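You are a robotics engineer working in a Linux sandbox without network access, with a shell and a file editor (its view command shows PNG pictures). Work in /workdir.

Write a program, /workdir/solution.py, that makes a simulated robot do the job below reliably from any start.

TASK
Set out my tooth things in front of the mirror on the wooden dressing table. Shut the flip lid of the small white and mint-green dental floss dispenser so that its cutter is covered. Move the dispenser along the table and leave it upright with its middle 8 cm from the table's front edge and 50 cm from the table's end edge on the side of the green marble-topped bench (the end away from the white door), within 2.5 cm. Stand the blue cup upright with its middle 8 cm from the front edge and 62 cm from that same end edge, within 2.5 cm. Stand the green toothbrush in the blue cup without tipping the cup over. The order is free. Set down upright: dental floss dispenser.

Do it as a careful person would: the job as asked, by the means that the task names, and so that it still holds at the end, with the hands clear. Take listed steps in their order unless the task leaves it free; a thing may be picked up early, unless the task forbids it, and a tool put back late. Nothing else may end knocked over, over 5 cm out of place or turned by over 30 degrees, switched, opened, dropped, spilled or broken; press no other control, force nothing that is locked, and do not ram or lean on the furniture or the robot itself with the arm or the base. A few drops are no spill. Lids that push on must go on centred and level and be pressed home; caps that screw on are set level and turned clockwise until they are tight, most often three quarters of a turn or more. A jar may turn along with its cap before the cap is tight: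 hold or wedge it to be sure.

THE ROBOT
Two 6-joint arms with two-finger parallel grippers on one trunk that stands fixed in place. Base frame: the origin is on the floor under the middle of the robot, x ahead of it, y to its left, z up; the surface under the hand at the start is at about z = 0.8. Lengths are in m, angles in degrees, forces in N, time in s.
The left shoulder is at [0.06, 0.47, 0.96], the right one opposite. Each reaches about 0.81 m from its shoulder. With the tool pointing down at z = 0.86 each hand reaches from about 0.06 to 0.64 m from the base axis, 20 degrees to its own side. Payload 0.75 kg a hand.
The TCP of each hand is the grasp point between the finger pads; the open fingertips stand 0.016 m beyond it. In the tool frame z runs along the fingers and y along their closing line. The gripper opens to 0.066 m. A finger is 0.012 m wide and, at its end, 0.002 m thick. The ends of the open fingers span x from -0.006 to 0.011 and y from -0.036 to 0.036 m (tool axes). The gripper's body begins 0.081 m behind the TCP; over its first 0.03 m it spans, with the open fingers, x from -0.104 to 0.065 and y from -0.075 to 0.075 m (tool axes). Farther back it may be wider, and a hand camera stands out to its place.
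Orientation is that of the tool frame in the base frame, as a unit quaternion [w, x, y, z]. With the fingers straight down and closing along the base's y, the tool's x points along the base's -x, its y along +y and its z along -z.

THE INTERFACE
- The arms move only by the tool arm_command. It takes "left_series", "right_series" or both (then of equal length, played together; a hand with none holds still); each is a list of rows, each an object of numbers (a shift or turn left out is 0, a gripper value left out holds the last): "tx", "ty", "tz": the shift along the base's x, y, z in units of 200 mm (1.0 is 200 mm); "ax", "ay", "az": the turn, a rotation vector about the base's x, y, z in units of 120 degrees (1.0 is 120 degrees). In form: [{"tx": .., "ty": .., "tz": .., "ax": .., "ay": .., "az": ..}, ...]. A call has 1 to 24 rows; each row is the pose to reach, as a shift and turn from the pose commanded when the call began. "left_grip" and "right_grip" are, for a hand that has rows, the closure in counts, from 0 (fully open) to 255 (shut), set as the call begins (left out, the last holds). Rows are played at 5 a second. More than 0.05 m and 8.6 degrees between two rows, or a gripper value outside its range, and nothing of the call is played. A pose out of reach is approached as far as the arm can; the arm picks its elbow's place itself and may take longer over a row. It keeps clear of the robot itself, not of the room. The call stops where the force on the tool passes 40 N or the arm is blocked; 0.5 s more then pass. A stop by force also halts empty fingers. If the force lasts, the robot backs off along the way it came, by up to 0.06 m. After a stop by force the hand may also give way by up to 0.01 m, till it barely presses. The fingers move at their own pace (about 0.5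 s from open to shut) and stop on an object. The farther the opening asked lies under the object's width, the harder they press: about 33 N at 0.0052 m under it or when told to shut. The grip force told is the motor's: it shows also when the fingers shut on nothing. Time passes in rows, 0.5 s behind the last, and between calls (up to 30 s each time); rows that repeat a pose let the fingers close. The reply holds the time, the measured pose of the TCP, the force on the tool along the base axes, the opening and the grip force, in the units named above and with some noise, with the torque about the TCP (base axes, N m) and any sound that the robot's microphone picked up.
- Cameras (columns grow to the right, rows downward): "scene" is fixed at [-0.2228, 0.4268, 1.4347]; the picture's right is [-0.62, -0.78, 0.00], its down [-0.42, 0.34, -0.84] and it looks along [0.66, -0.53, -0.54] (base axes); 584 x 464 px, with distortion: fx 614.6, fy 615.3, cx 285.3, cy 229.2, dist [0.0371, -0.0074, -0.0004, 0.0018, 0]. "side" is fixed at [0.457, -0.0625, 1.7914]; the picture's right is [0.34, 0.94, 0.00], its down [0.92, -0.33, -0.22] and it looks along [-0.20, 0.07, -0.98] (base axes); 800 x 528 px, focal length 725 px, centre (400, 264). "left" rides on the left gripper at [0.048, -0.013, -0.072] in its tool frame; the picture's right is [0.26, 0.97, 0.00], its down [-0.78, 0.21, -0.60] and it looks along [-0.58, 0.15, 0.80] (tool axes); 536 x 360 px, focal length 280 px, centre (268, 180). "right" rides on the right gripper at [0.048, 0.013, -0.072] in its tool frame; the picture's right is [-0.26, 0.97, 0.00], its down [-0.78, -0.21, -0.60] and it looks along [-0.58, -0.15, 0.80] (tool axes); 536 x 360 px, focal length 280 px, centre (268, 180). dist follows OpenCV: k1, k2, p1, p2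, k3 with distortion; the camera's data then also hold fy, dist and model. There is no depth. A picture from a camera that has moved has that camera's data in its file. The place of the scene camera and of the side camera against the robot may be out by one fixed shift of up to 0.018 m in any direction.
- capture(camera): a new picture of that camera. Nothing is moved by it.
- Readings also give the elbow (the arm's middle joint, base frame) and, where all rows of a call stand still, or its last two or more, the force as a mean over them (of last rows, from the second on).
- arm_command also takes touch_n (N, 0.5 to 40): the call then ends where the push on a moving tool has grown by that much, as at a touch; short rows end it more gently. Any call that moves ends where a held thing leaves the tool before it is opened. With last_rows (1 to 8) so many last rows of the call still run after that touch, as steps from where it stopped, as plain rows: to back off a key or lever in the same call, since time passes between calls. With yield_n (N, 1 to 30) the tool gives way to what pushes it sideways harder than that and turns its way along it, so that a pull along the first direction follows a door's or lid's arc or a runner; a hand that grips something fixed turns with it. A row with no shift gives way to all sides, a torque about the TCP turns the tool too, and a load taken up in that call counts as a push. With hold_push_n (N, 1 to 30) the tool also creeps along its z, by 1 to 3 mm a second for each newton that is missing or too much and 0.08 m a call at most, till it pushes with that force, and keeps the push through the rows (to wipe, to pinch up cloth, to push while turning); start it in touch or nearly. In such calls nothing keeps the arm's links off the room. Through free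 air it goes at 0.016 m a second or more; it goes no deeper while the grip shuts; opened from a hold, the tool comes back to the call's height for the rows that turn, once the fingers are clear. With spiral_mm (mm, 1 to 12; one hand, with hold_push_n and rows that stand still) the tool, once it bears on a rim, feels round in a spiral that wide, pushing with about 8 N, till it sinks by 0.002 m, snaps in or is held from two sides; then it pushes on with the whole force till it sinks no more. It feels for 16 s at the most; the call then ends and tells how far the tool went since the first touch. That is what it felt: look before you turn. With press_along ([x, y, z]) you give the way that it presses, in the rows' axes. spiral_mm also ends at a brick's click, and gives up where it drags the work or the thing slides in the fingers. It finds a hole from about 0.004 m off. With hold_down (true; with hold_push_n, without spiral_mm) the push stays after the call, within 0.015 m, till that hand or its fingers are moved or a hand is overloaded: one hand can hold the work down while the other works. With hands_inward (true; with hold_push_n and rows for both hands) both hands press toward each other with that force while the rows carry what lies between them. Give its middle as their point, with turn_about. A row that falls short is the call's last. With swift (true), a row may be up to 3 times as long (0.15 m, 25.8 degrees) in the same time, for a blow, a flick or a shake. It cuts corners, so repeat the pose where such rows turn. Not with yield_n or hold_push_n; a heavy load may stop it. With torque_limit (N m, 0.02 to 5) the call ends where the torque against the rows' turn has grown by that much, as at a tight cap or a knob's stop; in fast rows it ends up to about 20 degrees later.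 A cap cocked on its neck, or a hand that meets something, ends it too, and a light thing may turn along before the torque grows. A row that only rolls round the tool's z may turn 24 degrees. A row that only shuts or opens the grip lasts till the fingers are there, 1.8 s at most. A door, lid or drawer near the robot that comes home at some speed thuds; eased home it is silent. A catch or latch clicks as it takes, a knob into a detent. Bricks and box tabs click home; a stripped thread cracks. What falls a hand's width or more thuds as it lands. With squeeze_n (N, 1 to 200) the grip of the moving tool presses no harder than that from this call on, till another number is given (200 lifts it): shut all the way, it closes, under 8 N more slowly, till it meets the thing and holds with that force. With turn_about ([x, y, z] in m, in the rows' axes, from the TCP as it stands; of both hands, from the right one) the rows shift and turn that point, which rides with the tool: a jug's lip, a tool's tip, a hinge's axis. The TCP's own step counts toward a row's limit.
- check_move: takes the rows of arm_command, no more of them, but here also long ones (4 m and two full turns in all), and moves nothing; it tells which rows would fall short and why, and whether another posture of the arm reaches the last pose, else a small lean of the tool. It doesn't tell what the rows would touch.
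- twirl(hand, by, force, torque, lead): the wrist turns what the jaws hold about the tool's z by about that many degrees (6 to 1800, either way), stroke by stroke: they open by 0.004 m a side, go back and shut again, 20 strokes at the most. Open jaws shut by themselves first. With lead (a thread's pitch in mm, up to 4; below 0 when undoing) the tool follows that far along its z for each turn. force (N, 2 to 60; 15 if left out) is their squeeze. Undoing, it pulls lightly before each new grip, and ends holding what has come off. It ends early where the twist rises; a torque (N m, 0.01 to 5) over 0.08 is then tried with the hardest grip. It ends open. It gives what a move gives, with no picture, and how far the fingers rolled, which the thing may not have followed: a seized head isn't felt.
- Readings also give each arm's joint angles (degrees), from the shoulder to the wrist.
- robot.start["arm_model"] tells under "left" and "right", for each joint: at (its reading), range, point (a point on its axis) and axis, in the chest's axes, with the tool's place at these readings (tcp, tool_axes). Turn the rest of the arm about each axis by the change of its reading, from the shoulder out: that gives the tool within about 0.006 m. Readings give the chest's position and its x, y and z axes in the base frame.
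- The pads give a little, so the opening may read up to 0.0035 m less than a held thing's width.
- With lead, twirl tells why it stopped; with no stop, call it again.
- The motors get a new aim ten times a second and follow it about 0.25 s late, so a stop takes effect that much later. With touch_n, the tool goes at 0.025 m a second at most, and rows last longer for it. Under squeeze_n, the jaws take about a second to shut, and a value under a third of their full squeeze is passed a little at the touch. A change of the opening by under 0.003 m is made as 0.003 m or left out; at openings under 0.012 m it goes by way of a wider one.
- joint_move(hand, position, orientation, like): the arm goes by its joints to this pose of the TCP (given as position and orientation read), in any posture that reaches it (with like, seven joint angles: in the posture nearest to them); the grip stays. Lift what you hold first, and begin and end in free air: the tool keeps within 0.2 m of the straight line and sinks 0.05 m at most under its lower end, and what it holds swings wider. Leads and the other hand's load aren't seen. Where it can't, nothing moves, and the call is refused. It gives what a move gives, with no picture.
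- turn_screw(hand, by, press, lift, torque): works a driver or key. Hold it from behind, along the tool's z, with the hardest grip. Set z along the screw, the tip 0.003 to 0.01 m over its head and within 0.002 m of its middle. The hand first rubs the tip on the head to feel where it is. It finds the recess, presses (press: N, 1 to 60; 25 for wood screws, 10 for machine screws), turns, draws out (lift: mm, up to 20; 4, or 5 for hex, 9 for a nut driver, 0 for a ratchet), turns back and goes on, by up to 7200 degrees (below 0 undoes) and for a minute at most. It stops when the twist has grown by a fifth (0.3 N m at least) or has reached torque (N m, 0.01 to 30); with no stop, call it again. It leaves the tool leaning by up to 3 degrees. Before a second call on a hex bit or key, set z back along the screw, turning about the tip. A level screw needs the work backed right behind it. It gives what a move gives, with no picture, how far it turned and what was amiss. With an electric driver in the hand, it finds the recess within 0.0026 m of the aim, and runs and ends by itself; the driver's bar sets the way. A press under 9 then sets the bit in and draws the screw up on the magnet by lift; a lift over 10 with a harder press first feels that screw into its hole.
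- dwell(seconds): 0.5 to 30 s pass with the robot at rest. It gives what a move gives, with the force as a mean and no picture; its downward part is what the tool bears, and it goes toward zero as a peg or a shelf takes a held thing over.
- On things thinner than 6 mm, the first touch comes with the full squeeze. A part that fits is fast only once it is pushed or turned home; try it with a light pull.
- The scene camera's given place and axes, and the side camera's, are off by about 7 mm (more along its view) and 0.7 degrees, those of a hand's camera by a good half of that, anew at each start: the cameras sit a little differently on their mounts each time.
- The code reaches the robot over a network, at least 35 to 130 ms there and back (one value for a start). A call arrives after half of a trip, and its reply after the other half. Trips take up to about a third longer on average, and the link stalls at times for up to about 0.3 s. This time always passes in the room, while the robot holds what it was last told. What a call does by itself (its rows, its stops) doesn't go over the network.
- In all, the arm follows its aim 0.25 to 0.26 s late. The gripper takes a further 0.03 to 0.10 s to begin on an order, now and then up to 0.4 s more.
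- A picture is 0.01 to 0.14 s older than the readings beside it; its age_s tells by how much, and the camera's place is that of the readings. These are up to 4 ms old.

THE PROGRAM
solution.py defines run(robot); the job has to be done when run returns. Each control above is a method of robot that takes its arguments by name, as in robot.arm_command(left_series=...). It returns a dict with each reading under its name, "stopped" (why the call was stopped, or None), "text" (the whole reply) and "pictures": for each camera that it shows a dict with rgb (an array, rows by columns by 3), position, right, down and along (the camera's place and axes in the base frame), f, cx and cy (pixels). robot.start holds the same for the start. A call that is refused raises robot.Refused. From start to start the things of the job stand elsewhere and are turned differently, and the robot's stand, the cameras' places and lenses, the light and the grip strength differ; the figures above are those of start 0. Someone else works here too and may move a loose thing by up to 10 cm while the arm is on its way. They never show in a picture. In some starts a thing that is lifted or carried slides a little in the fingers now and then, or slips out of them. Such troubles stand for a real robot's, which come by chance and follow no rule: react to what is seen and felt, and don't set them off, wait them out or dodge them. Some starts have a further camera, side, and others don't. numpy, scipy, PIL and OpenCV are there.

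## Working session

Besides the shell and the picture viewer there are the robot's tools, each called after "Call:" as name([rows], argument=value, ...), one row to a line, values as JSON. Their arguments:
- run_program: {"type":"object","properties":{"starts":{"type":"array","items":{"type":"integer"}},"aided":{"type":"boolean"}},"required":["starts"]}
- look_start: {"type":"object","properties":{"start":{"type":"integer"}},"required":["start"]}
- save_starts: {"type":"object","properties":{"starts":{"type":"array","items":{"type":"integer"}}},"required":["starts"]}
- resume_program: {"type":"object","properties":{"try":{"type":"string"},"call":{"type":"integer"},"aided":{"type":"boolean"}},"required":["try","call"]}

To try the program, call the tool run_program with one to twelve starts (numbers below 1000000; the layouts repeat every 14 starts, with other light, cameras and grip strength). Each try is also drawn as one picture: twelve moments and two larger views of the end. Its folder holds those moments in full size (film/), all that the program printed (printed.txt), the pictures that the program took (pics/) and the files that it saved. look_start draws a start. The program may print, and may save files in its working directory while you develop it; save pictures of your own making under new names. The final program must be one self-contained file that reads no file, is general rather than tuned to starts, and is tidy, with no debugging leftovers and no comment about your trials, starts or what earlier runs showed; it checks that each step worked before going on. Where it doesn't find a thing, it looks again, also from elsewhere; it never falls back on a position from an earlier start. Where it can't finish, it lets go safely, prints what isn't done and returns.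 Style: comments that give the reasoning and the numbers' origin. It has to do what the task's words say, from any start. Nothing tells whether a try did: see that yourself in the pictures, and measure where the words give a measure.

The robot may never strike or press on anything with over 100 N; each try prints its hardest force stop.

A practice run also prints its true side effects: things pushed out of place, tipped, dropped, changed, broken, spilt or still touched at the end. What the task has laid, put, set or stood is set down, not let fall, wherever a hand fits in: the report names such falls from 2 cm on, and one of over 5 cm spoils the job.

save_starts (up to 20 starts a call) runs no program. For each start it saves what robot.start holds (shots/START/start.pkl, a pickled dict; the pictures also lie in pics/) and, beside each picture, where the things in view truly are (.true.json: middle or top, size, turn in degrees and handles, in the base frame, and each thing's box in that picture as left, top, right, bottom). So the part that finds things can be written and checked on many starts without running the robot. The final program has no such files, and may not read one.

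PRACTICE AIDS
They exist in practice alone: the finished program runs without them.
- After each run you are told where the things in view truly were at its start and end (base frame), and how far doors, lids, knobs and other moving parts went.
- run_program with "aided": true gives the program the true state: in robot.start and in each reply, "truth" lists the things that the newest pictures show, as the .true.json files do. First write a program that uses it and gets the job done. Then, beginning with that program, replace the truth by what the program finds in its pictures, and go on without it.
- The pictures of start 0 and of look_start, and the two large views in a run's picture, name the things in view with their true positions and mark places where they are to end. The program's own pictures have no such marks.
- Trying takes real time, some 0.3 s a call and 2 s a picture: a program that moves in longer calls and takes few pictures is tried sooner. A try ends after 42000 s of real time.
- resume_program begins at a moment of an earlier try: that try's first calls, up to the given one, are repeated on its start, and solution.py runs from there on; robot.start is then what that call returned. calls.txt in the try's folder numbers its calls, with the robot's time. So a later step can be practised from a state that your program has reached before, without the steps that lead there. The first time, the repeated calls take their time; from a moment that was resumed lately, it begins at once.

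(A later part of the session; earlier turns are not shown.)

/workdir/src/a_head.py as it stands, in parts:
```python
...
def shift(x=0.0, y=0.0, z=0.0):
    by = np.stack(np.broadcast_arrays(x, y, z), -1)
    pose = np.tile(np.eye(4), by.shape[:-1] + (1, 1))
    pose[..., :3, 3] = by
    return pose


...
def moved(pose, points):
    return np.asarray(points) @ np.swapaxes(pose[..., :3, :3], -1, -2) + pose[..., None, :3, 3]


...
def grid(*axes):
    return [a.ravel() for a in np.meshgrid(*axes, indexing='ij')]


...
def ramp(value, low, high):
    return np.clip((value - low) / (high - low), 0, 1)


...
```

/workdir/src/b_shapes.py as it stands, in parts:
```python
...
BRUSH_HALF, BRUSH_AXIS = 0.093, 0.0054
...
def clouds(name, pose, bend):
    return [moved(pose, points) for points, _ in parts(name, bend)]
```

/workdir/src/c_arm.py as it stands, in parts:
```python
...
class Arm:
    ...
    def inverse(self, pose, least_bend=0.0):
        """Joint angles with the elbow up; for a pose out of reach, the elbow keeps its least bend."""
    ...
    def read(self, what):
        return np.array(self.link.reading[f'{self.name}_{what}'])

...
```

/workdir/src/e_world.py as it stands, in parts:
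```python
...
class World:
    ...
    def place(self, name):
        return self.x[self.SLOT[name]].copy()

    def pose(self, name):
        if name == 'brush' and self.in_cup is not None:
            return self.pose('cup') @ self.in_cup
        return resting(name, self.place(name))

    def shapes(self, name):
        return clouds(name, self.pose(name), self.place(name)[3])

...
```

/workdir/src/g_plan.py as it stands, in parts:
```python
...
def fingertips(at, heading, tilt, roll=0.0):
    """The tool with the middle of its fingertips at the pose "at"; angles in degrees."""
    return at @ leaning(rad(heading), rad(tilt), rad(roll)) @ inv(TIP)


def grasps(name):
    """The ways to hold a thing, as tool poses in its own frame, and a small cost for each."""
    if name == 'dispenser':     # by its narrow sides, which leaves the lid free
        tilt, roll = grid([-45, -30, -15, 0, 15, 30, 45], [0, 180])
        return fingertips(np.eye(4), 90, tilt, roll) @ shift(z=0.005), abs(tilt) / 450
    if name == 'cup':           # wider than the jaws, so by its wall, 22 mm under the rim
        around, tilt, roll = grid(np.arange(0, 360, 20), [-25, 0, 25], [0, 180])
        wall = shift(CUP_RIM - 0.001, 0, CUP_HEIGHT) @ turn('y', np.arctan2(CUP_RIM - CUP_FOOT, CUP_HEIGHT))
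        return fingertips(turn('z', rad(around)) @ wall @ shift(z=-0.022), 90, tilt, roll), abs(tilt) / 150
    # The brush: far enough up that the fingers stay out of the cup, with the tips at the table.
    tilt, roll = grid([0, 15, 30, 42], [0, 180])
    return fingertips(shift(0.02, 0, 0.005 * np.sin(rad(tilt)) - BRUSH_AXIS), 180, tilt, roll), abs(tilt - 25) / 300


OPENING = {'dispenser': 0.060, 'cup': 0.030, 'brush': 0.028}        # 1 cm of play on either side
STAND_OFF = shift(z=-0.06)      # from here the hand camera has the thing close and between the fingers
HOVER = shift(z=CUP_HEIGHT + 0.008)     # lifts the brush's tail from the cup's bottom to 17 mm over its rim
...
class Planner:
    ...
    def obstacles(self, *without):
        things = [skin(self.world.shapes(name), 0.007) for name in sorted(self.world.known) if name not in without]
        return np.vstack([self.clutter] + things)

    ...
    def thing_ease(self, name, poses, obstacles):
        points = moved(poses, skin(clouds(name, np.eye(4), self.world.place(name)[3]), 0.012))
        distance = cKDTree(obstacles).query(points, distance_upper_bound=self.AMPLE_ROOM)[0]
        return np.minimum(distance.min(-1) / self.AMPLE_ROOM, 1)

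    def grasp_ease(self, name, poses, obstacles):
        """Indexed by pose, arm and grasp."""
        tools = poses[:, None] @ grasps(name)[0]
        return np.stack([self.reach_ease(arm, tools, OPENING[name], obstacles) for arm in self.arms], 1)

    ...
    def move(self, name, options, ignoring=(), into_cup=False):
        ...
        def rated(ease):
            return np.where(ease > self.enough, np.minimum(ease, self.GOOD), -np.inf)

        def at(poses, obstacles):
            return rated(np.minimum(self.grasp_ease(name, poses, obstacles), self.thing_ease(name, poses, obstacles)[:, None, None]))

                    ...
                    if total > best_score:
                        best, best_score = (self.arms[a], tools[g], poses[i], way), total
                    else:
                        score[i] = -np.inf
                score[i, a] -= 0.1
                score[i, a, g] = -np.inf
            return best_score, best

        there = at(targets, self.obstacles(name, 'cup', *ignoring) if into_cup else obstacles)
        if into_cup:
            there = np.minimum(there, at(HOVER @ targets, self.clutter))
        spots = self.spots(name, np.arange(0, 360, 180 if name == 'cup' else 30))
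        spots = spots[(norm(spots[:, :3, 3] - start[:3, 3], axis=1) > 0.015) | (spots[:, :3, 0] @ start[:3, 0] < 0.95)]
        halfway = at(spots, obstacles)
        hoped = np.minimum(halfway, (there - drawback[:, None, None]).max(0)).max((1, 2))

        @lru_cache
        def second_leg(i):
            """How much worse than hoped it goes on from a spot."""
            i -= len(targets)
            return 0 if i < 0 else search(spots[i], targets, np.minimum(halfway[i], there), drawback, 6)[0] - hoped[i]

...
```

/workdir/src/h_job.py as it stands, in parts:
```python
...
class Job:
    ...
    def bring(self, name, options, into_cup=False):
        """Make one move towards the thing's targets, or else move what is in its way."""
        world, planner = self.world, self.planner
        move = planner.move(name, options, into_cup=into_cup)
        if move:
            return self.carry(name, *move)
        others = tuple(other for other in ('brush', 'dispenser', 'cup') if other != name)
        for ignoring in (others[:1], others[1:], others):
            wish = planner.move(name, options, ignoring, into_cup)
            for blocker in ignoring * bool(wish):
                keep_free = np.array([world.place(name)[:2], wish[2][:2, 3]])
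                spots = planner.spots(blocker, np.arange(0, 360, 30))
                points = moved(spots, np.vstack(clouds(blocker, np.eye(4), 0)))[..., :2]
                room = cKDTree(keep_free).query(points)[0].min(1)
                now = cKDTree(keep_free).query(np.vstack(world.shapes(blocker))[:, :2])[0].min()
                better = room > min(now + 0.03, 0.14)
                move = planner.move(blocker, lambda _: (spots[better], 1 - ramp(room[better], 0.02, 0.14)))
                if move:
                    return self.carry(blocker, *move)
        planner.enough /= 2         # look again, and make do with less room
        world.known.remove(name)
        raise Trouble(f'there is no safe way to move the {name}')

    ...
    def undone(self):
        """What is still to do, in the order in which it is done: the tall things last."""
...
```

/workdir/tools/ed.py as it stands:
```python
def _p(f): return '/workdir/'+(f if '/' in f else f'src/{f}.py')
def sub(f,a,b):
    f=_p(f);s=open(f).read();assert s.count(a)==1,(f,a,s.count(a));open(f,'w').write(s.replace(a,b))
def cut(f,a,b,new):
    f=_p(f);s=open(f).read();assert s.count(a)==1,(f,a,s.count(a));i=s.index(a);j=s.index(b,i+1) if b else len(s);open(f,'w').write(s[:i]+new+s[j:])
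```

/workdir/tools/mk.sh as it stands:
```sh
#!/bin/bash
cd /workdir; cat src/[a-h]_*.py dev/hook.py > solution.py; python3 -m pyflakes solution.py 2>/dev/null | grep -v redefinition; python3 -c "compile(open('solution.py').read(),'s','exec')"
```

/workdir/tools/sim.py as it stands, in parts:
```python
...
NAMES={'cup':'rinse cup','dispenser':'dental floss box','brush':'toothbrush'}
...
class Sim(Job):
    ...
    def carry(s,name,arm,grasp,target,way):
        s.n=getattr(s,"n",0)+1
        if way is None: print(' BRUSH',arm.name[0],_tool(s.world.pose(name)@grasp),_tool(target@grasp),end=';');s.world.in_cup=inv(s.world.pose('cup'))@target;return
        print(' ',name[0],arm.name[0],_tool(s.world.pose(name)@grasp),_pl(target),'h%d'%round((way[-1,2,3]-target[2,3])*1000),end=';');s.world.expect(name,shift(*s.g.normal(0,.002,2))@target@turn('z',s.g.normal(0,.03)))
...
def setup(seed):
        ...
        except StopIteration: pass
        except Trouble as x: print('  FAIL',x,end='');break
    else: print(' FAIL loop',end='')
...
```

Call:
run_program(starts=[85,91,72,73,74,76,79,82], aided=true)

```text
start 85: the program ran to its end; ended at 354 s after 250 calls; force stops 0; side effects: none; picture: runs/018_start85/film.png
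truly, at the start (base frame, m): dental floss box lid middle [0.366, -0.201, 0.842], turned to 110.0 degrees (shut 0.0, open 130.0); dental floss box middle [0.382, -0.2, 0.818], turned 93.0 degrees; dressing table top [0.362, -0.16, 0.8], turned -90.0 degrees; rinse cup middle [0.408, -0.092, 0.843], turned -164.0 degrees; toothbrush middle [0.435, 0.087, 0.808], turned -80.0 degrees; curling iron switch middle [0.396, -0.33, 0.841], slid to 0.0 (shut 0.0, open 0.022); curling iron middle [0.513, -0.33, 0.821], turned 0.0 degrees; curling iron clamp middle [0.546, -0.33, 0.844], turned to -0.0 degrees (shut 0.0, open 25.0); mirror face middle [0.623, 0.0, 1.035], turned to 0.0 degrees (shut 0.0, open 40.0); nail polish bottle cap middle [0.574, -0.178, 0.855], turned -85.0 degrees; hair wax jar lid middle [0.4, 0.282, 0.843], turned -91.0 degrees; nail polish bottle cap middle [0.574, -0.142, 0.855], turned -82.0 degrees; curling iron cord middle [0.548, -0.379, 0.809]; hair wax jar middle [0.4, 0.282, 0.823], turned -91.0 degrees; nail polish bottle cap middle [0.61, -0.178, 0.855], turned -81.0 degrees; nail polish bottle middle [0.574, -0.178, 0.825], turned -85.0 degrees
truly, at the end (base frame, m): dental floss box lid middle [0.354, 0.06, 0.842], turned to -0.0 degrees (shut 0.0, open 130.0); dental floss box middle [0.354, 0.059, 0.818], turned 179.0 degrees; dressing table top [0.362, -0.16, 0.8], turned -90.0 degrees; rinse cup middle [0.353, -0.06, 0.843], turned -166.0 degrees; toothbrush middle [0.353, -0.083, 0.889], turned -91.0 degrees; lipstick cap middle [0.36, 0.42, 0.847], turned -94.0 degrees; lipstick cap middle [0.391, 0.421, 0.847], turned -89.0 degrees; lipstick middle [0.36, 0.42, 0.832], turned -94.0 degrees; lipstick cap middle [0.42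, 0.42, 0.847], turned -84.0 degrees; lipstick middle [0.391, 0.421, 0.832], turned -89.0 degrees; curling iron switch middle [0.396, -0.33, 0.841], slid to 0.0 (shut 0.0, open 0.022); eye shadow compact lid middle [0.39, 0.482, 0.815], turned to -0.0 degrees (shut 0.0, open 115.0); lipstick middle [0.42, 0.42, 0.832], turned -84.0 degrees; hair wax jar lid middle [0.4, 0.282, 0.843], turned -91.0 degrees; claw hair clip jaw middle [0.396, 0.362, 0.815], turned to -0.0 degrees (shut 0.0, open 38.0); eye shadow compact middle [0.391, 0.482, 0.805], turned -89.0 degrees
truly, parts that move: dental floss box lid turns from 0 (shut) to 130 (open) degrees: 110 at the start, -0 to 110.1 on the way, -0 at the end; curling iron switch slides from 0 (shut) to 22 (open) mm: 0 at the start, 0 to 0 on the way, 0 at the end; curling iron clamp turns from 0 (shut) to 25 (open) degrees: -0 at the start, -0 to -0 on the way, -0 at the end; mirror face turns from 0 (shut) to 40 (open) degrees: 0 at the start, 0 to 0 on the way, 0 at the end; lighted mirror dial turns from 0 (shut) to 120 (open) degrees: 0 at the start, 0 to 0 on the way, 0 at the end; hair dryer switch slides from 0 (shut) to 24 (open) mm: -0 at the start, -0 to -0 on the way, -0 at the end; claw hair clip jaw turns from 0 (shut) to 38 (open) degrees: -0 at the start, -0 to -0 on the way, -0 at the end; heated roller set switch slides from 0 (shut) to 16 (open) mm: 0 at the start, 0 to 0 on the way, 0 at the end
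The tooth things are set out.

start 91: the program ran to its end; ended at 385 s after 271 calls; force stops 0; side effects: none; picture: runs/018_start91/film.png
truly, at the start (base frame, m): dental floss box lid middle [0.301, -0.155, 0.842], turned to 110.0 degrees (shut 0.0, open 130.0); dental floss box middle [0.287, -0.164, 0.818], turned -56.0 degrees; dressing table top [0.362, -0.16, 0.8], turned -90.0 degrees; rinse cup middle [0.422, -0.044, 0.843], turned -1.0 degrees; toothbrush middle [0.441, 0.02, 0.808], turned -180.0 degrees; curling iron switch middle [0.396, -0.33, 0.841], slid to 0.0 (shut 0.0, open 0.022); mirror face middle [0.623, 0.0, 1.035], turned to 0.0 degrees (shut 0.0, open 40.0); hair wax jar lid middle [0.4, 0.282, 0.843], turned -91.0 degrees; nail polish bottle cap middle [0.574, -0.178, 0.855], turned -85.0 degrees; curling iron middle [0.513, -0.33, 0.821], turned 0.0 degrees; nail polish bottle cap middle [0.574, -0.142, 0.855], turned -82.0 degrees; hair wax jar middle [0.4, 0.282, 0.823], turned -91.0 degrees; lighted mirror dial middle [0.586, 0.0, 0.835], turned to 0.0 degrees (shut 0.0, open 120.0); curling iron clamp middle [0.546, -0.33, 0.844], turned to -0.0 degrees (shut 0.0, open 25.0); nail polish bottle middle [0.574, -0.178, 0.825], turned -85.0 degrees; nail polish bottle cap middle [0.61, -0.178, 0.855], turned -81.0 degrees
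truly, at the end (base frame, m): dental floss box lid middle [0.354, 0.057, 0.842], turned to -0.0 degrees (shut 0.0, open 130.0); dental floss box middle [0.354, 0.057, 0.818], turned -14.0 degrees; dressing table top [0.362, -0.16, 0.8], turned -90.0 degrees; rinse cup middle [0.355, -0.066, 0.843], turned -8.0 degrees; toothbrush middle [0.349, -0.089, 0.889], turned -104.0 degrees; lipstick cap middle [0.36, 0.42, 0.847], turned -94.0 degrees; lipstick cap middle [0.391, 0.421, 0.847], turned -89.0 degrees; lipstick middle [0.36, 0.42, 0.832], turned -94.0 degrees; lipstick cap middle [0.42, 0.42, 0.847], turned -84.0 degrees; curling iron switch middle [0.396, -0.33, 0.841], slid to 0.0 (shut 0.0, open 0.022); lipstick middle [0.391, 0.421, 0.832], turned -89.0 degrees; eye shadow compact lid middle [0.39, 0.482, 0.815], turned to -0.0 degrees (shut 0.0, open 115.0); lipstick middle [0.42, 0.42, 0.832], turned -84.0 degrees; claw hair clip jaw middle [0.396, 0.362, 0.815], turned to -0.0 degrees (shut 0.0, open 38.0); hair wax jar lid middle [0.4, 0.282, 0.843], turned -91.0 degrees; eye shadow compact middle [0.391, 0.482, 0.805], turned -89.0 degrees
truly, parts that move: dental floss box lid turns from 0 (shut) to 130 (open) degrees: 110 at the start, -0 to 110.1 on the way, -0 at the end; curling iron switch slides from 0 (shut) to 22 (open) mm: 0 at the start, 0 to 0 on the way, 0 at the end; mirror face turns from 0 (shut) to 40 (open) degrees: 0 at the start, 0 to 0 on the way, 0 at the end; lighted mirror dial turns from 0 (shut) to 120 (open) degrees: 0 at the start, 0 to 0 on the way, 0 at the end; curling iron clamp turns from 0 (shut) to 25 (open) degrees: -0 at the start, -0 to -0 on the way, -0 at the end; hair dryer switch slides from 0 (shut) to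 24 (open) mm: -0 at the start, -0 to -0 on the way, -0 at the end; claw hair clip jaw turns from 0 (shut) to 38 (open) degrees: -0 at the start, -0 to -0 on the way, -0 at the end; heated roller set switch slides from 0 (shut) to 16 (open) mm: 0 at the start, 0 to 0 on the way, 0 at the end
The tooth things are set out.

start 72: the program ran to its end; ended at 300 s after 210 calls; force stops 0; side effects: none; picture: runs/018_start72/film.png
truly, at the start (base frame, m): dental floss box lid middle [0.352, -0.013, 0.842], turned to 110.0 degrees (shut 0.0, open 130.0); dental floss box middle [0.36, 0.001, 0.818], turned 149.0 degrees; dressing table top [0.362, -0.06, 0.8], turned -90.0 degrees; rinse cup middle [0.408, -0.091, 0.843], turned 111.0 degrees; toothbrush middle [0.443, 0.114, 0.808], turned 92.0 degrees; curling iron switch middle [0.396, -0.23, 0.841], slid to 0.0 (shut 0.0, open 0.022); hair wax jar lid middle [0.4, 0.382, 0.843], turned -91.0 degrees; mirror face middle [0.623, 0.1, 1.035], turned to 0.0 degrees (shut 0.0, open 40.0); hair wax jar middle [0.4, 0.382, 0.823], turned -91.0 degrees; curling iron middle [0.513, -0.23, 0.821], turned 0.0 degrees; nail polish bottle cap middle [0.574, -0.078, 0.855], turned -85.0 degrees; lighted mirror dial middle [0.586, 0.1, 0.835], turned to 0.0 degrees (shut 0.0, open 120.0); nail polish bottle cap middle [0.574, -0.042, 0.855], turned -82.0 degrees; curling iron clamp middle [0.546, -0.23, 0.844], turned to -0.0 degrees (shut 0.0, open 25.0); heated roller set switch middle [0.528, 0.39, 0.841], slid to 0.0 (shut 0.0, open 0.016); nail polish bottle middle [0.574, -0.078, 0.825], turned -85.0 degrees
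truly, at the end (base frame, m): dental floss box lid middle [0.357, 0.153, 0.842], turned to -0.0 degrees (shut 0.0, open 130.0); dental floss box middle [0.357, 0.152, 0.818], turned 180.0 degrees; dressing table top [0.362, -0.06, 0.8], turned -90.0 degrees; rinse cup middle [0.352, 0.034, 0.843], turned 108.0 degrees; toothbrush middle [0.375, 0.04, 0.888], turned 18.0 degrees; lipstick cap middle [0.36, 0.52, 0.847], turned -94.0 degrees; hair wax jar lid middle [0.4, 0.382, 0.843], turned -91.0 degrees; lipstick cap middle [0.391, 0.521, 0.847], turned -89.0 degrees; lipstick middle [0.36, 0.52, 0.832], turned -94.0 degrees; lipstick cap middle [0.42, 0.52, 0.847], turned -84.0 degrees; hair wax jar middle [0.4, 0.382, 0.823], turned -91.0 degrees; hair dryer switch middle [0.393, -0.556, 0.843], slid to -0.0 (shut 0.0, open 0.024); claw hair clip jaw middle [0.396, 0.462, 0.815], turned to -0.0 degrees (shut 0.0, open 38.0); lipstick middle [0.391, 0.521, 0.832], turned -89.0 degrees; claw hair clip middle [0.416, 0.461, 0.822], turned -92.0 degrees; lipstick middle [0.42, 0.52, 0.832], turned -84.0 degrees
truly, parts that move: dental floss box lid turns from 0 (shut) to 130 (open) degrees: 110 at the start, -0 to 110.1 on the way, -0 at the end; curling iron switch slides from 0 (shut) to 22 (open) mm: 0 at the start, 0 to 0 on the way, 0 at the end; mirror face turns from 0 (shut) to 40 (open) degrees: 0 at the start, 0 to 0 on the way, 0 at the end; lighted mirror dial turns from 0 (shut) to 120 (open) degrees: 0 at the start, 0 to 0 on the way, 0 at the end; curling iron clamp turns from 0 (shut) to 25 (open) degrees: -0 at the start, -0 to -0 on the way, -0 at the end; heated roller set switch slides from 0 (shut) to 16 (open) mm: 0 at the start, 0 to 0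 on the way, 0 at the end; hair dryer switch slides from 0 (shut) to 24 (open) mm: -0 at the start, -0 to -0 on the way, -0 at the end; claw hair clip jaw turns from 0 (shut) to 38 (open) degrees: -0 at the start, -0 to -0 on the way, -0 at the end
The tooth things are set out.

start 73: the program ran to its end; ended at 333 s after 233 calls; force stops 0; side effects: none; picture: runs/018_start73/film.png
truly, at the start (base frame, m): dental floss box lid middle [0.355, -0.041, 0.842], turned to 110.0 degrees (shut 0.0, open 130.0); dental floss box middle [0.339, -0.037, 0.818], turned -106.0 degrees; dressing table top [0.362, -0.11, 0.8], turned -90.0 degrees; rinse cup middle [0.334, -0.15, 0.843], turned 16.0 degrees; toothbrush middle [0.399, 0.064, 0.808], turned -3.0 degrees; curling iron switch middle [0.396, -0.28, 0.841], slid to 0.0 (shut 0.0, open 0.022); curling iron middle [0.513, -0.28, 0.821], turned 0.0 degrees; curling iron clamp middle [0.546, -0.28, 0.844], turned to -0.0 degrees (shut 0.0, open 25.0); nail polish bottle cap middle [0.574, -0.128, 0.855], turned -85.0 degrees; nail polish bottle cap middle [0.574, -0.092, 0.855], turned -82.0 degrees; curling iron cord middle [0.548, -0.329, 0.809]; nail polish bottle middle [0.574, -0.128, 0.825], turned -85.0 degrees; nail polish bottle cap middle [0.61, -0.128, 0.855], turned -81.0 degrees; nail polish bottle middle [0.574, -0.092, 0.825], turned -82.0 degrees; nail polish bottle cap middle [0.61, -0.093, 0.855], turned -94.0 degrees; hair wax jar lid middle [0.4, 0.332, 0.843], turned -91.0 degrees
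truly, at the end (base frame, m): dental floss box lid middle [0.35, 0.107, 0.842], turned to -0.0 degrees (shut 0.0, open 130.0); dental floss box middle [0.35, 0.107, 0.818], turned -180.0 degrees; dressing table top [0.362, -0.11, 0.8], turned -90.0 degrees; rinse cup middle [0.349, -0.012, 0.843], turned 15.0 degrees; toothbrush middle [0.373, -0.012, 0.888], turned 0.0 degrees; lipstick cap middle [0.36, 0.47, 0.847], turned -94.0 degrees; lipstick cap middle [0.391, 0.471, 0.847], turned -89.0 degrees; lipstick middle [0.36, 0.47, 0.832], turned -94.0 degrees; lipstick cap middle [0.42, 0.47, 0.847], turned -84.0 degrees; hair wax jar lid middle [0.4, 0.332, 0.843], turned -91.0 degrees; lipstick middle [0.391, 0.471, 0.832], turned -89.0 degrees; claw hair clip jaw middle [0.396, 0.412, 0.815], turned to -0.0 degrees (shut 0.0, open 38.0); lipstick middle [0.42, 0.47, 0.832], turned -84.0 degrees; curling iron switch middle [0.396, -0.28, 0.841], slid to 0.0 (shut 0.0, open 0.022); hair wax jar middle [0.4, 0.332, 0.823], turned -91.0 degrees; claw hair clip middle [0.416, 0.411, 0.822], turned -92.0 degrees
truly, parts that move: dental floss box lid turns from 0 (shut) to 130 (open) degrees: 110 at the start, -0 to 110.1 on the way, -0 at the end; curling iron switch slides from 0 (shut) to 22 (open) mm: 0 at the start, 0 to 0 on the way, 0 at the end; curling iron clamp turns from 0 (shut) to 25 (open) degrees: -0 at the start, -0 to -0 on the way, -0 at the end; hair dryer switch slides from 0 (shut) to 24 (open) mm: -0 at the start, -0 to -0 on the way, -0 at the end; mirror face turns from 0 (shut) to 40 (open) degrees: 0 at the start, 0 to 0 on the way, 0 at the end; lighted mirror dial turns from 0 (shut) to 120 (open) degrees: 0 at the start, 0 to 0 on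 the way, 0 at the end; claw hair clip jaw turns from 0 (shut) to 38 (open) degrees: -0 at the start, -0 to -0 on the way, -0 at the end; center dresser drawer slides from 0 (shut) to 328 (open) mm: 0 at the start, 0 to 0 on the way, 0 at the end
The tooth things are set out.

start 74: the program ran to its end; ended at 331 s after 246 calls; force stops 0; side effects: none; picture: runs/018_start74/film.png
truly, at the start (base frame, m): dental floss box lid middle [0.384, -0.031, 0.842], turned to 110.0 degrees (shut 0.0, open 130.0); dental floss box middle [0.4, -0.027, 0.818], turned 105.0 degrees; dressing table top [0.362, -0.11, 0.8], turned -90.0 degrees; rinse cup middle [0.316, -0.075, 0.843], turned -58.0 degrees; toothbrush middle [0.434, 0.138, 0.808], turned -101.0 degrees; hair wax jar lid middle [0.4, 0.332, 0.843], turned -91.0 degrees; hair wax jar middle [0.4, 0.332, 0.823], turned -91.0 degrees; mirror face middle [0.623, 0.05, 1.035], turned to 0.0 degrees (shut 0.0, open 40.0); curling iron switch middle [0.396, -0.28, 0.841], slid to 0.0 (shut 0.0, open 0.022); heated roller set switch middle [0.528, 0.34, 0.841], slid to 0.0 (shut 0.0, open 0.016); claw hair clip jaw middle [0.396, 0.412, 0.815], turned to -0.0 degrees (shut 0.0, open 38.0); claw hair clip middle [0.416, 0.411, 0.822], turned -92.0 degrees; heated roller middle [0.577, 0.324, 0.861], turned -90.0 degrees; lighted mirror dial middle [0.586, 0.05, 0.835], turned to 0.0 degrees (shut 0.0, open 120.0); lipstick cap middle [0.36, 0.47, 0.847], turned -94.0 degrees; lipstick cap middle [0.391, 0.471, 0.847], turned -89.0 degrees
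truly, at the end (base frame, m): dental floss box lid middle [0.351, 0.106, 0.842], turned to -0.0 degrees (shut 0.0, open 130.0); dental floss box middle [0.351, 0.107, 0.818], turned 1.0 degrees; dressing table top [0.362, -0.11, 0.8], turned -90.0 degrees; rinse cup middle [0.351, -0.011, 0.843], turned -58.0 degrees; toothbrush middle [0.35, -0.035, 0.889], turned -93.0 degrees; lipstick cap middle [0.36, 0.47, 0.847], turned -94.0 degrees; lipstick cap middle [0.391, 0.471, 0.847], turned -89.0 degrees; lipstick middle [0.36, 0.47, 0.832], turned -94.0 degrees; lipstick cap middle [0.42, 0.47, 0.847], turned -84.0 degrees; hair wax jar lid middle [0.4, 0.332, 0.843], turned -91.0 degrees; lipstick middle [0.391, 0.471, 0.832], turned -89.0 degrees; claw hair clip jaw middle [0.396, 0.412, 0.815], turned to -0.0 degrees (shut 0.0, open 38.0); lipstick middle [0.42, 0.47, 0.832], turned -84.0 degrees; curling iron switch middle [0.396, -0.28, 0.841], slid to 0.0 (shut 0.0, open 0.022); hair wax jar middle [0.4, 0.332, 0.823], turned -91.0 degrees; claw hair clip middle [0.416, 0.411, 0.822], turned -92.0 degrees
truly, parts that move: dental floss box lid turns from 0 (shut) to 130 (open) degrees: 110 at the start, -0 to 110.1 on the way, -0 at the end; mirror face turns from 0 (shut) to 40 (open) degrees: 0 at the start, 0 to 0 on the way, 0 at the end; curling iron switch slides from 0 (shut) to 22 (open) mm: 0 at the start, 0 to 0 on the way, 0 at the end; heated roller set switch slides from 0 (shut) to 16 (open) mm: 0 at the start, 0 to 0 on the way, 0 at the end; claw hair clip jaw turns from 0 (shut) to 38 (open) degrees: -0 at the start, -0 to -0 on the way, -0 at the end; lighted mirror dial turns from 0 (shut) to 120 (open) degrees: 0 at the start, 0 to 0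 on the way, 0 at the end; hair dryer switch slides from 0 (shut) to 24 (open) mm: -0 at the start, -0 to -0 on the way, -0 at the end; center dresser drawer slides from 0 (shut) to 328 (open) mm: 0 at the start, 0 to 0 on the way, 0 at the end
The tooth things are set out.

start 76: the program ran to its end; ended at 332 s after 228 calls; force stops 0; side effects: none; picture: runs/018_start76/film.png
truly, at the start (base frame, m): dental floss box lid middle [0.346, -0.068, 0.842], turned to 110.0 degrees (shut 0.0, open 130.0); dental floss box middle [0.352, -0.053, 0.818], turned 159.0 degrees; dressing table top [0.362, -0.16, 0.8], turned -90.0 degrees; rinse cup middle [0.448, -0.204, 0.843], turned -125.0 degrees; toothbrush middle [0.436, 0.061, 0.808], turned 96.0 degrees; curling iron switch middle [0.396, -0.33, 0.841], slid to 0.0 (shut 0.0, open 0.022); hair wax jar lid middle [0.4, 0.282, 0.843], turned -91.0 degrees; nail polish bottle cap middle [0.574, -0.178, 0.855], turned -85.0 degrees; nail polish bottle cap middle [0.574, -0.142, 0.855], turned -82.0 degrees; hair wax jar middle [0.4, 0.282, 0.823], turned -91.0 degrees; mirror face middle [0.623, 0.0, 1.035], turned to 0.0 degrees (shut 0.0, open 40.0); curling iron middle [0.513, -0.33, 0.821], turned 0.0 degrees; nail polish bottle middle [0.574, -0.178, 0.825], turned -85.0 degrees; nail polish bottle middle [0.574, -0.142, 0.825], turned -82.0 degrees; curling iron clamp middle [0.546, -0.33, 0.844], turned to -0.0 degrees (shut 0.0, open 25.0); nail polish bottle cap middle [0.61, -0.178, 0.855], turned -81.0 degrees
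truly, at the end (base frame, m): dental floss box lid middle [0.356, 0.057, 0.842], turned to -0.0 degrees (shut 0.0, open 130.0); dental floss box middle [0.356, 0.056, 0.818], turned -179.0 degrees; dressing table top [0.362, -0.16, 0.8], turned -90.0 degrees; rinse cup middle [0.35, -0.062, 0.843], turned -126.0 degrees; toothbrush middle [0.339, -0.083, 0.888], turned -115.0 degrees; lipstick cap middle [0.36, 0.42, 0.847], turned -94.0 degrees; lipstick cap middle [0.391, 0.421, 0.847], turned -89.0 degrees; lipstick middle [0.36, 0.42, 0.832], turned -94.0 degrees; lipstick cap middle [0.42, 0.42, 0.847], turned -84.0 degrees; lipstick middle [0.391, 0.421, 0.832], turned -89.0 degrees; curling iron switch middle [0.396, -0.33, 0.841], slid to 0.0 (shut 0.0, open 0.022); eye shadow compact lid middle [0.39, 0.482, 0.815], turned to -0.0 degrees (shut 0.0, open 115.0); lipstick middle [0.42, 0.42, 0.832], turned -84.0 degrees; hair wax jar lid middle [0.4, 0.282, 0.843], turned -91.0 degrees; claw hair clip jaw middle [0.396, 0.362, 0.815], turned to -0.0 degrees (shut 0.0, open 38.0); eye shadow compact middle [0.391, 0.482, 0.805], turned -89.0 degrees
truly, parts that move: dental floss box lid turns from 0 (shut) to 130 (open) degrees: 110 at the start, -0 to 110.1 on the way, -0 at the end; curling iron switch slides from 0 (shut) to 22 (open) mm: 0 at the start, 0 to 0 on the way, 0 at the end; mirror face turns from 0 (shut) to 40 (open) degrees: 0 at the start, 0 to 0 on the way, 0 at the end; curling iron clamp turns from 0 (shut) to 25 (open) degrees: -0 at the start, -0 to -0 on the way, -0 at the end; lighted mirror dial turns from 0 (shut) to 120 (open) degrees: 0 at the start, 0 to 0 on the way, 0 at the end; heated roller set switch slides from 0 (shut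) to 16 (open) mm: 0 at the start, 0 to 0 on the way, 0 at the end; claw hair clip jaw turns from 0 (shut) to 38 (open) degrees: -0 at the start, -0 to -0 on the way, -0 at the end; eye shadow compact lid turns from 0 (shut) to 115 (open) degrees: -0 at the start, -0 to -0 on the way, -0 at the end
Looking again: the brush is not where it was.
The tooth things are set out.

start 79: the program ran to its end; ended at 329 s after 223 calls; force stops 0; side effects: none; picture: runs/018_start79/film.png
truly, at the start (base frame, m): dental floss box lid middle [0.387, -0.12, 0.842], turned to 110.0 degrees (shut 0.0, open 130.0); dental floss box middle [0.38, -0.105, 0.818], turned -154.0 degrees; dressing table top [0.362, -0.06, 0.8], turned -90.0 degrees; rinse cup middle [0.431, 0.034, 0.843], turned -23.0 degrees; toothbrush middle [0.441, 0.12, 0.808], turned -180.0 degrees; curling iron switch middle [0.396, -0.23, 0.841], slid to 0.0 (shut 0.0, open 0.022); mirror face middle [0.623, 0.1, 1.035], turned to 0.0 degrees (shut 0.0, open 40.0); curling iron middle [0.513, -0.23, 0.821], turned 0.0 degrees; nail polish bottle cap middle [0.574, -0.078, 0.855], turned -85.0 degrees; nail polish bottle cap middle [0.574, -0.042, 0.855], turned -82.0 degrees; curling iron clamp middle [0.546, -0.23, 0.844], turned to -0.0 degrees (shut 0.0, open 25.0); lighted mirror dial middle [0.586, 0.1, 0.835], turned to 0.0 degrees (shut 0.0, open 120.0); nail polish bottle middle [0.574, -0.078, 0.825], turned -85.0 degrees; hair wax jar lid middle [0.4, 0.382, 0.843], turned -91.0 degrees; nail polish bottle middle [0.574, -0.042, 0.825], turned -82.0 degrees; nail polish bottle cap middle [0.61, -0.078, 0.855], turned -81.0 degrees
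truly, at the end (base frame, m): dental floss box lid middle [0.352, 0.155, 0.842], turned to -0.0 degrees (shut 0.0, open 130.0); dental floss box middle [0.352, 0.155, 0.818], turned -178.0 degrees; dressing table top [0.362, -0.06, 0.8], turned -90.0 degrees; rinse cup middle [0.353, 0.035, 0.843], turned -24.0 degrees; toothbrush middle [0.336, 0.018, 0.888], turned -136.0 degrees; lipstick cap middle [0.36, 0.52, 0.847], turned -94.0 degrees; hair wax jar lid middle [0.4, 0.382, 0.843], turned -91.0 degrees; lipstick cap middle [0.39, 0.522, 0.847], turned -89.0 degrees; lipstick middle [0.36, 0.52, 0.832], turned -94.0 degrees; lipstick cap middle [0.42, 0.52, 0.847], turned -84.0 degrees; hair wax jar middle [0.4, 0.382, 0.823], turned -91.0 degrees; hair dryer switch middle [0.393, -0.556, 0.843], slid to -0.0 (shut 0.0, open 0.024); claw hair clip jaw middle [0.396, 0.462, 0.815], turned to -0.0 degrees (shut 0.0, open 38.0); lipstick middle [0.39, 0.522, 0.832], turned -89.0 degrees; claw hair clip middle [0.416, 0.461, 0.822], turned -92.0 degrees; lipstick middle [0.42, 0.52, 0.832], turned -84.0 degrees
truly, parts that move: dental floss box lid turns from 0 (shut) to 130 (open) degrees: 110 at the start, -0 to 110.1 on the way, -0 at the end; curling iron switch slides from 0 (shut) to 22 (open) mm: 0 at the start, 0 to 0 on the way, 0 at the end; mirror face turns from 0 (shut) to 40 (open) degrees: 0 at the start, 0 to 0 on the way, 0 at the end; curling iron clamp turns from 0 (shut) to 25 (open) degrees: -0 at the start, -0 to -0 on the way, -0 at the end; lighted mirror dial turns from 0 (shut) to 120 (open) degrees: 0 at the start, 0 to 0 on the way, 0 at the end; hair dryer switch slides from 0 (shut) to 24 (open) mm: -0 at the start, -0 to -0 on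 the way, -0 at the end; center dresser drawer slides from 0 (shut) to 328 (open) mm: 0 at the start, 0 to 0 on the way, 0 at the end; heated roller set switch slides from 0 (shut) to 16 (open) mm: 0 at the start, 0 to 0 on the way, 0 at the end
The tooth things are set out.

start 82: the program ran to its end; ended at 355 s after 241 calls; force stops 0; side effects: none; picture: runs/018_start82/film.png
truly, at the start (base frame, m): dental floss box lid middle [0.291, -0.103, 0.842], turned to 110.0 degrees (shut 0.0, open 130.0); dental floss box middle [0.303, -0.091, 0.818], turned 136.0 degrees; dressing table top [0.362, -0.11, 0.8], turned -90.0 degrees; rinse cup middle [0.426, -0.14, 0.843], turned 1.0 degrees; toothbrush middle [0.381, 0.058, 0.808], turned -170.0 degrees; curling iron switch middle [0.396, -0.28, 0.841], slid to 0.0 (shut 0.0, open 0.022); curling iron middle [0.513, -0.28, 0.821], turned 0.0 degrees; mirror face middle [0.623, 0.05, 1.035], turned to 0.0 degrees (shut 0.0, open 40.0); curling iron clamp middle [0.546, -0.28, 0.844], turned to -0.0 degrees (shut 0.0, open 25.0); nail polish bottle cap middle [0.574, -0.128, 0.855], turned -85.0 degrees; nail polish bottle cap middle [0.574, -0.092, 0.855], turned -82.0 degrees; hair wax jar lid middle [0.4, 0.332, 0.843], turned -91.0 degrees; nail polish bottle middle [0.574, -0.128, 0.825], turned -85.0 degrees; nail polish bottle cap middle [0.61, -0.128, 0.855], turned -81.0 degrees; nail polish bottle middle [0.574, -0.092, 0.825], turned -82.0 degrees; nail polish bottle cap middle [0.61, -0.093, 0.855], turned -94.0 degrees
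truly, at the end (base frame, m): dental floss box lid middle [0.359, 0.106, 0.842], turned to -0.0 degrees (shut 0.0, open 130.0); dental floss box middle [0.359, 0.106, 0.818], turned -180.0 degrees; dressing table top [0.362, -0.11, 0.8], turned -90.0 degrees; rinse cup middle [0.355, -0.012, 0.843], turned 0.0 degrees; toothbrush middle [0.343, -0.033, 0.888], turned -118.0 degrees; lipstick cap middle [0.36, 0.47, 0.847], turned -94.0 degrees; lipstick cap middle [0.391, 0.471, 0.847], turned -89.0 degrees; lipstick middle [0.36, 0.47, 0.832], turned -94.0 degrees; lipstick cap middle [0.42, 0.47, 0.847], turned -84.0 degrees; hair wax jar lid middle [0.4, 0.332, 0.843], turned -91.0 degrees; lipstick middle [0.391, 0.471, 0.832], turned -89.0 degrees; claw hair clip jaw middle [0.396, 0.412, 0.815], turned to -0.0 degrees (shut 0.0, open 38.0); lipstick middle [0.42, 0.47, 0.832], turned -84.0 degrees; hair wax jar middle [0.4, 0.332, 0.823], turned -91.0 degrees; claw hair clip middle [0.416, 0.411, 0.822], turned -92.0 degrees; curling iron switch middle [0.396, -0.28, 0.841], slid to 0.0 (shut 0.0, open 0.022)
truly, parts that move: dental floss box lid turns from 0 (shut) to 130 (open) degrees: 110 at the start, -0 to 110.1 on the way, -0 at the end; curling iron switch slides from 0 (shut) to 22 (open) mm: 0 at the start, 0 to 0 on the way, 0 at the end; mirror face turns from 0 (shut) to 40 (open) degrees: 0 at the start, 0 to 0 on the way, 0 at the end; curling iron clamp turns from 0 (shut) to 25 (open) degrees: -0 at the start, -0 to -0 on the way, -0 at the end; lighted mirror dial turns from 0 (shut) to 120 (open) degrees: 0 at the start, 0 to 0 on the way, 0 at the end; hair dryer switch slides from 0 (shut) to 24 (open) mm: -0 at the start, -0 to -0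 on the way, -0 at the end; center dresser drawer slides from 0 (shut) to 328 (open) mm: 0 at the start, 0 to 0 on the way, 0 at the end; heated roller set switch slides from 0 (shut) to 16 (open) mm: 0 at the start, 0 to 0 on the way, 0 at the end
Looking again: the dispenser is not where it was.
The tooth things are set out.
```

```bash
cd /workdir; for r in runs/018_*; do echo "$r $(grep -h -e true_grasp -e TROUBLE -e standing -e 'NOT SEEN' -e STOPPED -e GIVEUP $r/dev.txt | sed 's/\[0.3.*//' | cut -c1-110 | tr '\n' ';')"; done; python3 tools/slips.py $(ls runs | grep ^018); wc -l /tmp/s3.txt; grep FAIL /tmp/s3.txt | cut -c1-300; awk -F';' '{print NF-1}' /tmp/s3.txt | sort -n | uniq -c | tr '\n' ' '
```

```text
runs/018_start72 [184] true_grasp [ 0.0  0.0  1.0  1.0  1.0]  ['cup'] dist 0.33 mid off [-1.2  2.6 -1.5];[201] standing False 0.0 ;[208] standing True 1.0 ;
runs/018_start73 [207] true_grasp [ 0.0 -4.0  1.0  1.0  0.9]  ['cup'] dist 0.28 mid off [ 4.6 -1.4 -0.2];[226] standing False 0.0 ;[231] standing True 1.0 ;
runs/018_start74 [223] true_grasp [ 0.0  0.0  1.0  1.0  1.0]  ['cup', 'dispenser'] dist 0.28 mid off [-0.2 -5.4 -1.6];[241] standing False 0.0 ;[244] standing True 1.0 ;
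runs/018_start76 [165] TROUBLE the brush is not where it was;[174] standing False 0.0 [0.474, 0.15, 0.808] 95.0 0;[200] true_grasp [ 0.0  0.0  1.0  1.0  1.0]  ['cup'] dist 0.23 mid off [ 4.7  0.8  2.8];[218] standing False 0.0 ;[221] standing False 0.0 ;[226] standing True 1.0 ;
runs/018_start79 [198] true_grasp [ 0.0  0.0  1.0  1.0  1.0]  ['cup'] dist 0.24 mid off [ 0.6 -2.9 -0.4];[216] standing False 0.0 ;[221] standing True 1.0 ;
runs/018_start82 [140] TROUBLE the dispenser is not where it was;[213] true_grasp [ 0.0  0.0  1.0  1.0  1.0]  ['cup'] dist 0.23 mid off [ 1.0 -1.6 -0.9];[231] standing False 0.0 ;[234] standing False 0.0 ;[239] standing True 1.0 ;
runs/018_start85 [224] true_grasp [ 2.0  0.0  1.0  1.0  0.8]  ['cup', 'dispenser'] dist 0.20 mid off [ 9.2  1.3 -2.4];[241] standing False 0.0 ;[248] standing True 1.0 ;
runs/018_start91 [243] true_grasp [ 0.0  0.0  1.0  1.0  1.0]  ['cup'] dist 0.23 mid off [-2.1 -8.5 -1.0];[261] standing False 0.0 ;[264] standing False 0.0 ;[269] standing True 1.0 ;
018_start72 
018_start73 
018_start74 
018_start76 [69-70] dispenser shifted [ -1. 109.  13.]; [162-163] brush shifted [35. 82.  0.]; [195-203] brush in left moved [-5.  5.  3.] tilt 0
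018_start79 
018_start82 [70-73] dispenser in left moved [-3. -3.  2.] tilt 3.0
018_start85 
018_start91 
139 /tmp/s3.txt
59: moved b 421,22,-10 |  d l -16/15 348,112,180 h28; LID l;  FAIL there is no safe way to move the brush 3s
72: moved b 497,116,70 |  d l -121/15 356,167,180 h14; LID l;  FAIL there is no safe way to move the brush 3s
150: moved d 423,-119,49 |  c r 21/25 386,80,30 h28;  c l 180/4 386,80,30 h14;  c l 180/4 386,80,30 h14;  c l 180/4 386,80,30 h14;  c l 180/4 386,80,30 h14;  c l 180/4 386,80,30 h14;  c l 180/4 386,80,30 h14;  d l -41/45 506,0,0 h28; LID r;  b l -91/42 476,160,90 h14;  d l -89/45 406,162,0 h28;  c l
      2 2      27 4      54 5      28 6      23 7       3 8       1 9       1 12 
```

```bash
cd /workdir; sleep 100; grep -c . /tmp/s3.txt; awk -F';' 'NF>=9' /tmp/s3.txt | cut -c1-420; cat > /tmp/d1.py <<'EOF'
import sys;sys.argv=sys.argv[:1]
exec(open('tools/sim.py').read().split("if __name__")[0])
np.set_printoptions(precision=2)
for seed in (59,72):
    J=setup(seed);W=J.world;P=J.planner
    for _ in range(6):
        try: next(iter(J.undone().values()))()
        except StopIteration: pass
        except Trouble as x: print('FAIL');W.known.add('brush');break
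    print(P.front,{n:W.place(n)[:3] for n in W.known})
    for ob,nm in ((P.obstacles('brush'),'all'),(P.clutter,'clutter'),(np.zeros((1,3)),'none')):
        print(nm,P.grasp_ease('brush',W.pose('brush')[None],ob)[0].ravel(),P.thing_ease('brush',W.pose('brush')[None],ob))
    for a in J.arms: print(np.degrees(a.inverse(W.pose('brush')@grasps('brush')[0][:2])).round())
EOF
python3 /tmp/d1.py
```

```text
159
55: moved b 474,59,-126 |  d r -175/0 331,0,30 h14;  d l 119/0 331,80,0 h14; LID r;  b r 54/30 421,80,-120 h14;  b l 61/0 451,120,-120 h14;  d l 90/0 351,57,0 h14;  c r 180/4 351,-63,0 h14; BRUSH l 63/15 -120/53; 11s
77: moved c 370,-61,0 |  d r 34/0 396,-160,0 h14;  d r 95/45 456,-80,0 h14; LID r;  c r 180/4 366,-160,0 h14;  b l 0/30 456,120,180 h14;  d r 90/15 356,65,0 h14;  c r 180/4 356,-55,0 h14; BRUSH l 3/15 -120/53; 13s
83: moved b 513,119,-122 |  d r -175/0 333,0,30 h14;  d l 120/0 333,80,0 h14;  d l 92/0 333,80,0 h14;  d l 87/0 333,80,0 h14; LID r;  b l 58/0 453,120,-120 h14;  d l 91/0 353,57,0 h14;  c r 180/4 353,-63,0 h14; BRUSH l 61/15 -120/53; 11s
133: moved d 339,-217,-50 |  d r -140/15 327,80,120 h14;  d l -152/45 327,-40,180 h28; LID l;  c r -20/4 417,-160,0 h14;  b l 0/30 447,120,180 h14;  d l -89/15 347,65,180 h14;  c r 180/4 347,-55,0 h14; BRUSH l -1/15 -120/53; 10s
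150: moved d 423,-119,49 |  c r 21/25 386,80,30 h28;  c l 180/4 386,80,30 h14;  c l 180/4 386,80,30 h14;  c l 180/4 386,80,30 h14;  c l 180/4 386,80,30 h14;  c l 180/4 386,80,30 h14;  c l 180/4 386,80,30 h14;  d l -41/45 506,0,0 h28; LID r;  b l -91/42 476,160,90 h14;  d l -89/45 406,162,0 h28;  c l -120/4 406,42,0 h14; FAIL loop 19s
189: moved d 330,-112,-37 |  d r -127/15 329,80,180 h28;  d l -88/45 329,-40,180 h28; LID l;  c r -20/4 419,-160,0 h14;  b l 0/30 449,120,180 h14;  d l -91/15 349,62,180 h14;  c r 180/4 349,-58,0 h14; BRUSH l -1/15 -120/53; 12s
59: moved b 421,22,-10 |  d l -16/15 348,112,180 h28; LID l;FAIL
0.26849788103971534 {'dispenser': array([ 0.35,  0.12, -3.08]), 'cup': array([ 0.33, -0.15,  0.28]), 'brush': array([ 0.42,  0.02, -0.17])}
all [-0.15 -0.51 -1.00 -1.00 -1.29 -2.39 -3.59 -3.81 -1.00 -1.00 -1.00 -1.00 -1.29 -2.39 -3.59 -3.81] [ 1.00]
clutter [-0.15 -0.51 -1.00 -1.00 -1.29 -2.39 -3.59 -3.81 -1.00 -1.00 -1.00 -1.00 -1.29 -2.39 -3.59 -3.81] [ 1.00]
none [-0.15 -0.51 -1.00 -1.00 -1.29 -2.39 -3.59 -3.81 -1.00 -1.00 -1.00 -1.00 -1.29 -2.39 -3.59 -3.81] [ 1.00]
[[-50.00  72.00  26.00  -0.00  82.00 140.00]
 [-50.00  74.00  22.00  -0.00  84.00 -40.00]]
[[  52.00   85.00    0.00    0.00   95.00 -118.00]
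 [  52.00   85.00    0.00    0.00   95.00   62.00]]
72: moved b 497,116,70 |  d l -121/15 356,167,180 h14; LID l;FAIL
0.27579341438441746 {'dispenser': array([ 0.35,  0.17, -3.12]), 'cup': array([ 0.41, -0.09,  1.94]), 'brush': array([ 0.50,  0.12,  1.22])}
all [ 0.00  0.15 -0.04 -0.14 -0.76 -0.84 -1.24 -1.32 -1.00 -1.00 -1.00 -1.00 -1.00 -1.00 -1.24 -1.32] [ 1.00]
clutter [ 0.00  0.15 -0.04 -0.14 -0.76 -0.84 -1.24 -1.32 -1.00 -1.00 -1.00 -1.00 -1.00 -1.00 -1.24 -1.32] [ 1.00]
none [ 0.70  0.65 -0.04 -0.14 -0.76 -0.84 -1.24 -1.32 -1.00 -1.00 -1.00 -1.00 -1.00 -1.00 -1.24 -1.32] [ 1.00]
[[ -37.00   62.00   45.00   -0.00   73.00   73.00]
 [ -37.00   62.00   46.00   -0.00   73.00 -107.00]]
[[ 54.00  86.00   0.00  -0.00  94.00 164.00]
 [ 54.00  86.00   0.00  -0.00  94.00 -16.00]]
```

```bash
cd /workdir; cat > /tmp/e4.py <<'EOF'
exec(open('/workdir/tools/ed.py').read())
cut('g_plan',"    # The brush: far enough up","OPENING = ",'''    # The brush, with the tips at the table: by choice so far up, and leaning so, that the fingers stay out of the cup.
    along, tilt, roll = grid([0.02, -0.04], [-35, -15, 0, 15, 30, 42], [0, 180])
    tips = shift(along, 0, 0.005 * np.sin(rad(abs(tilt))) - BRUSH_AXIS)
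    return fingertips(tips, 180, tilt, roll), abs(tilt - 25) / 300 + 0.2 * (along < 0)


''')
sub('g_plan','''        there = at(targets, self.obstacles(name, 'cup', *ignoring) if into_cup else obstacles)
        if into_cup:
            there = np.minimum(there, at(HOVER @ targets, self.clutter))
''','''        if into_cup:
            there = rated(np.minimum(*(self.grasp_ease(name, poses, obstacles) for poses in (targets, HOVER @ targets))))
        else:
            there = at(targets, obstacles)
''')
sub('g_plan','''        def at(poses, obstacles):
''','''        def at(poses):
''')
sub('g_plan',"there = at(targets, obstacles)","there = at(targets)")
sub('g_plan',"halfway = at(spots, obstacles)","halfway = at(spots)")
cut('h_job',"                keep_free = np.array(","                if move:\n                    return self.carry(blocker",'''                _, _, target, way = wish
                needed = cKDTree([pose[:2, 3] for pose in (world.pose(name), target, *([] if way is None else way))])
                spots = planner.spots(blocker, np.arange(0, 360, 30))
                room = needed.query(moved(spots, np.vstack(clouds(blocker, np.eye(4), 0)))[..., :2])[0].min(1)
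                now = needed.query(np.vstack(world.shapes(blocker))[:, :2])[0].min()
                better = room > now + 0.03      # 14 cm leave room for a hand in most postures
                move = planner.move(blocker, lambda _: (spots[better], 1 - ramp(room[better], now, max(0.14, now + 0.06))))
''')
sub('tools/sim.py',"except Trouble as x: print('  FAIL',x,end='');break","except Trouble as x: print('  FAIL',x,end=';');J.world.known|=set(NAMES)")
EOF
python3 /tmp/e4.py; bash tools/mk.sh; (python3 tools/sim.py 59 72 150 55 77 83 133 189 > /tmp/s1.txt 2>&1 &  python3 tools/sim.py $(seq 0 13) > /tmp/s2.txt 2>&1; wait); cat /tmp/s1.txt | cut -c1-260; sed 's/.*BRUSH//' /tmp/s2.txt | tr '\n' '|'; nohup python3 tools/sim.py $(seq 201 500) > /tmp/s3.txt 2>&1 &
```

```text
59: moved b 421,22,-10 |  d l -16/15 348,112,180 h28; LID l;  b l -10/15 448,120,30 h14;  c r -20/4 348,-8,0 h14; BRUSH l -151/15 -90/53; 9s
72: moved b 497,116,70 |  d l -121/15 356,167,180 h14; LID l;  b l -110/0 456,160,60 h14;  c r 40/4 356,47,0 h14; BRUSH l -122/30 15/38; 8s
150: moved d 423,-119,49 |  c r 21/25 386,80,30 h28;  c l 180/4 386,160,30 h14;  d r 139/0 386,-120,0 h14; LID r;  b l -91/15 506,120,90 h14;  c l -40/4 536,240,-30 h14;  d l -89/45 406,162,0 h14;  c l -80/4 406,42,0 h28; BRUSH l -93/30 15/38; 18s
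55: moved b 474,59,-126 |  d r -175/0 331,0,30 h14;  d l 119/0 331,80,0 h14; LID r;  b r 54/30 421,80,-120 h14;  d l 90/0 351,57,0 h14;  c r 180/4 351,-63,0 h14; BRUSH l -119/15 -105/83; 13s
77: moved c 370,-61,0 |  d r 34/0 396,-160,0 h14;  d r 95/45 456,-80,0 h14; LID r;  d r 90/45 426,-160,0 h14;  d r 87/15 356,65,-45 h28;  c r 180/4 356,-55,0 h14; BRUSH l 0/0 -120/68; 16s
83: moved b 513,119,-122 |  d r -175/0 333,0,30 h14;  d l 120/0 333,80,0 h14;  d l 92/0 333,80,0 h14;  d l 87/0 333,80,0 h14; LID r;  b l 58/0 453,120,-120 h14;  d l 91/0 353,57,0 h14;  c r 180/4 353,-63,0 h14; BRUSH l 61/15 -120/53; 16s
133: moved d 339,-217,-50 |  d r -140/15 327,80,120 h14;  d l -152/45 327,-40,180 h28; LID l;  d l -89/45 347,65,180 h28;  c r -20/4 347,-55,0 h14; BRUSH l 0/0 -120/68; 7s
189: moved d 330,-112,-37 |  d r -127/15 329,80,180 h28;  d l -88/45 329,-40,180 h28; LID l;  d l -91/45 349,62,180 h14;  c r -20/4 349,-58,0 h14; BRUSH l 0/0 -120/68; 7s
 l -80/30 15/38; 5s| l 100/0 -90/68; 8s| l -88/30 15/38; 3s| l 177/0 -90/68; 4s| l 79/15 -90/53; 6s| l 95/0 -90/68; 5s| l -84/30 -30/38; 3s| l -1/15 -105/53; 14s| l -89/30 -30/38; 5s| l 0/0 -135/68; 5s| l -90/30 15/38; 8s| l 68/0 -105/68; 4s| l 60/15 -120/53; 6s| l 69/0 -105/68; 8s|
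```

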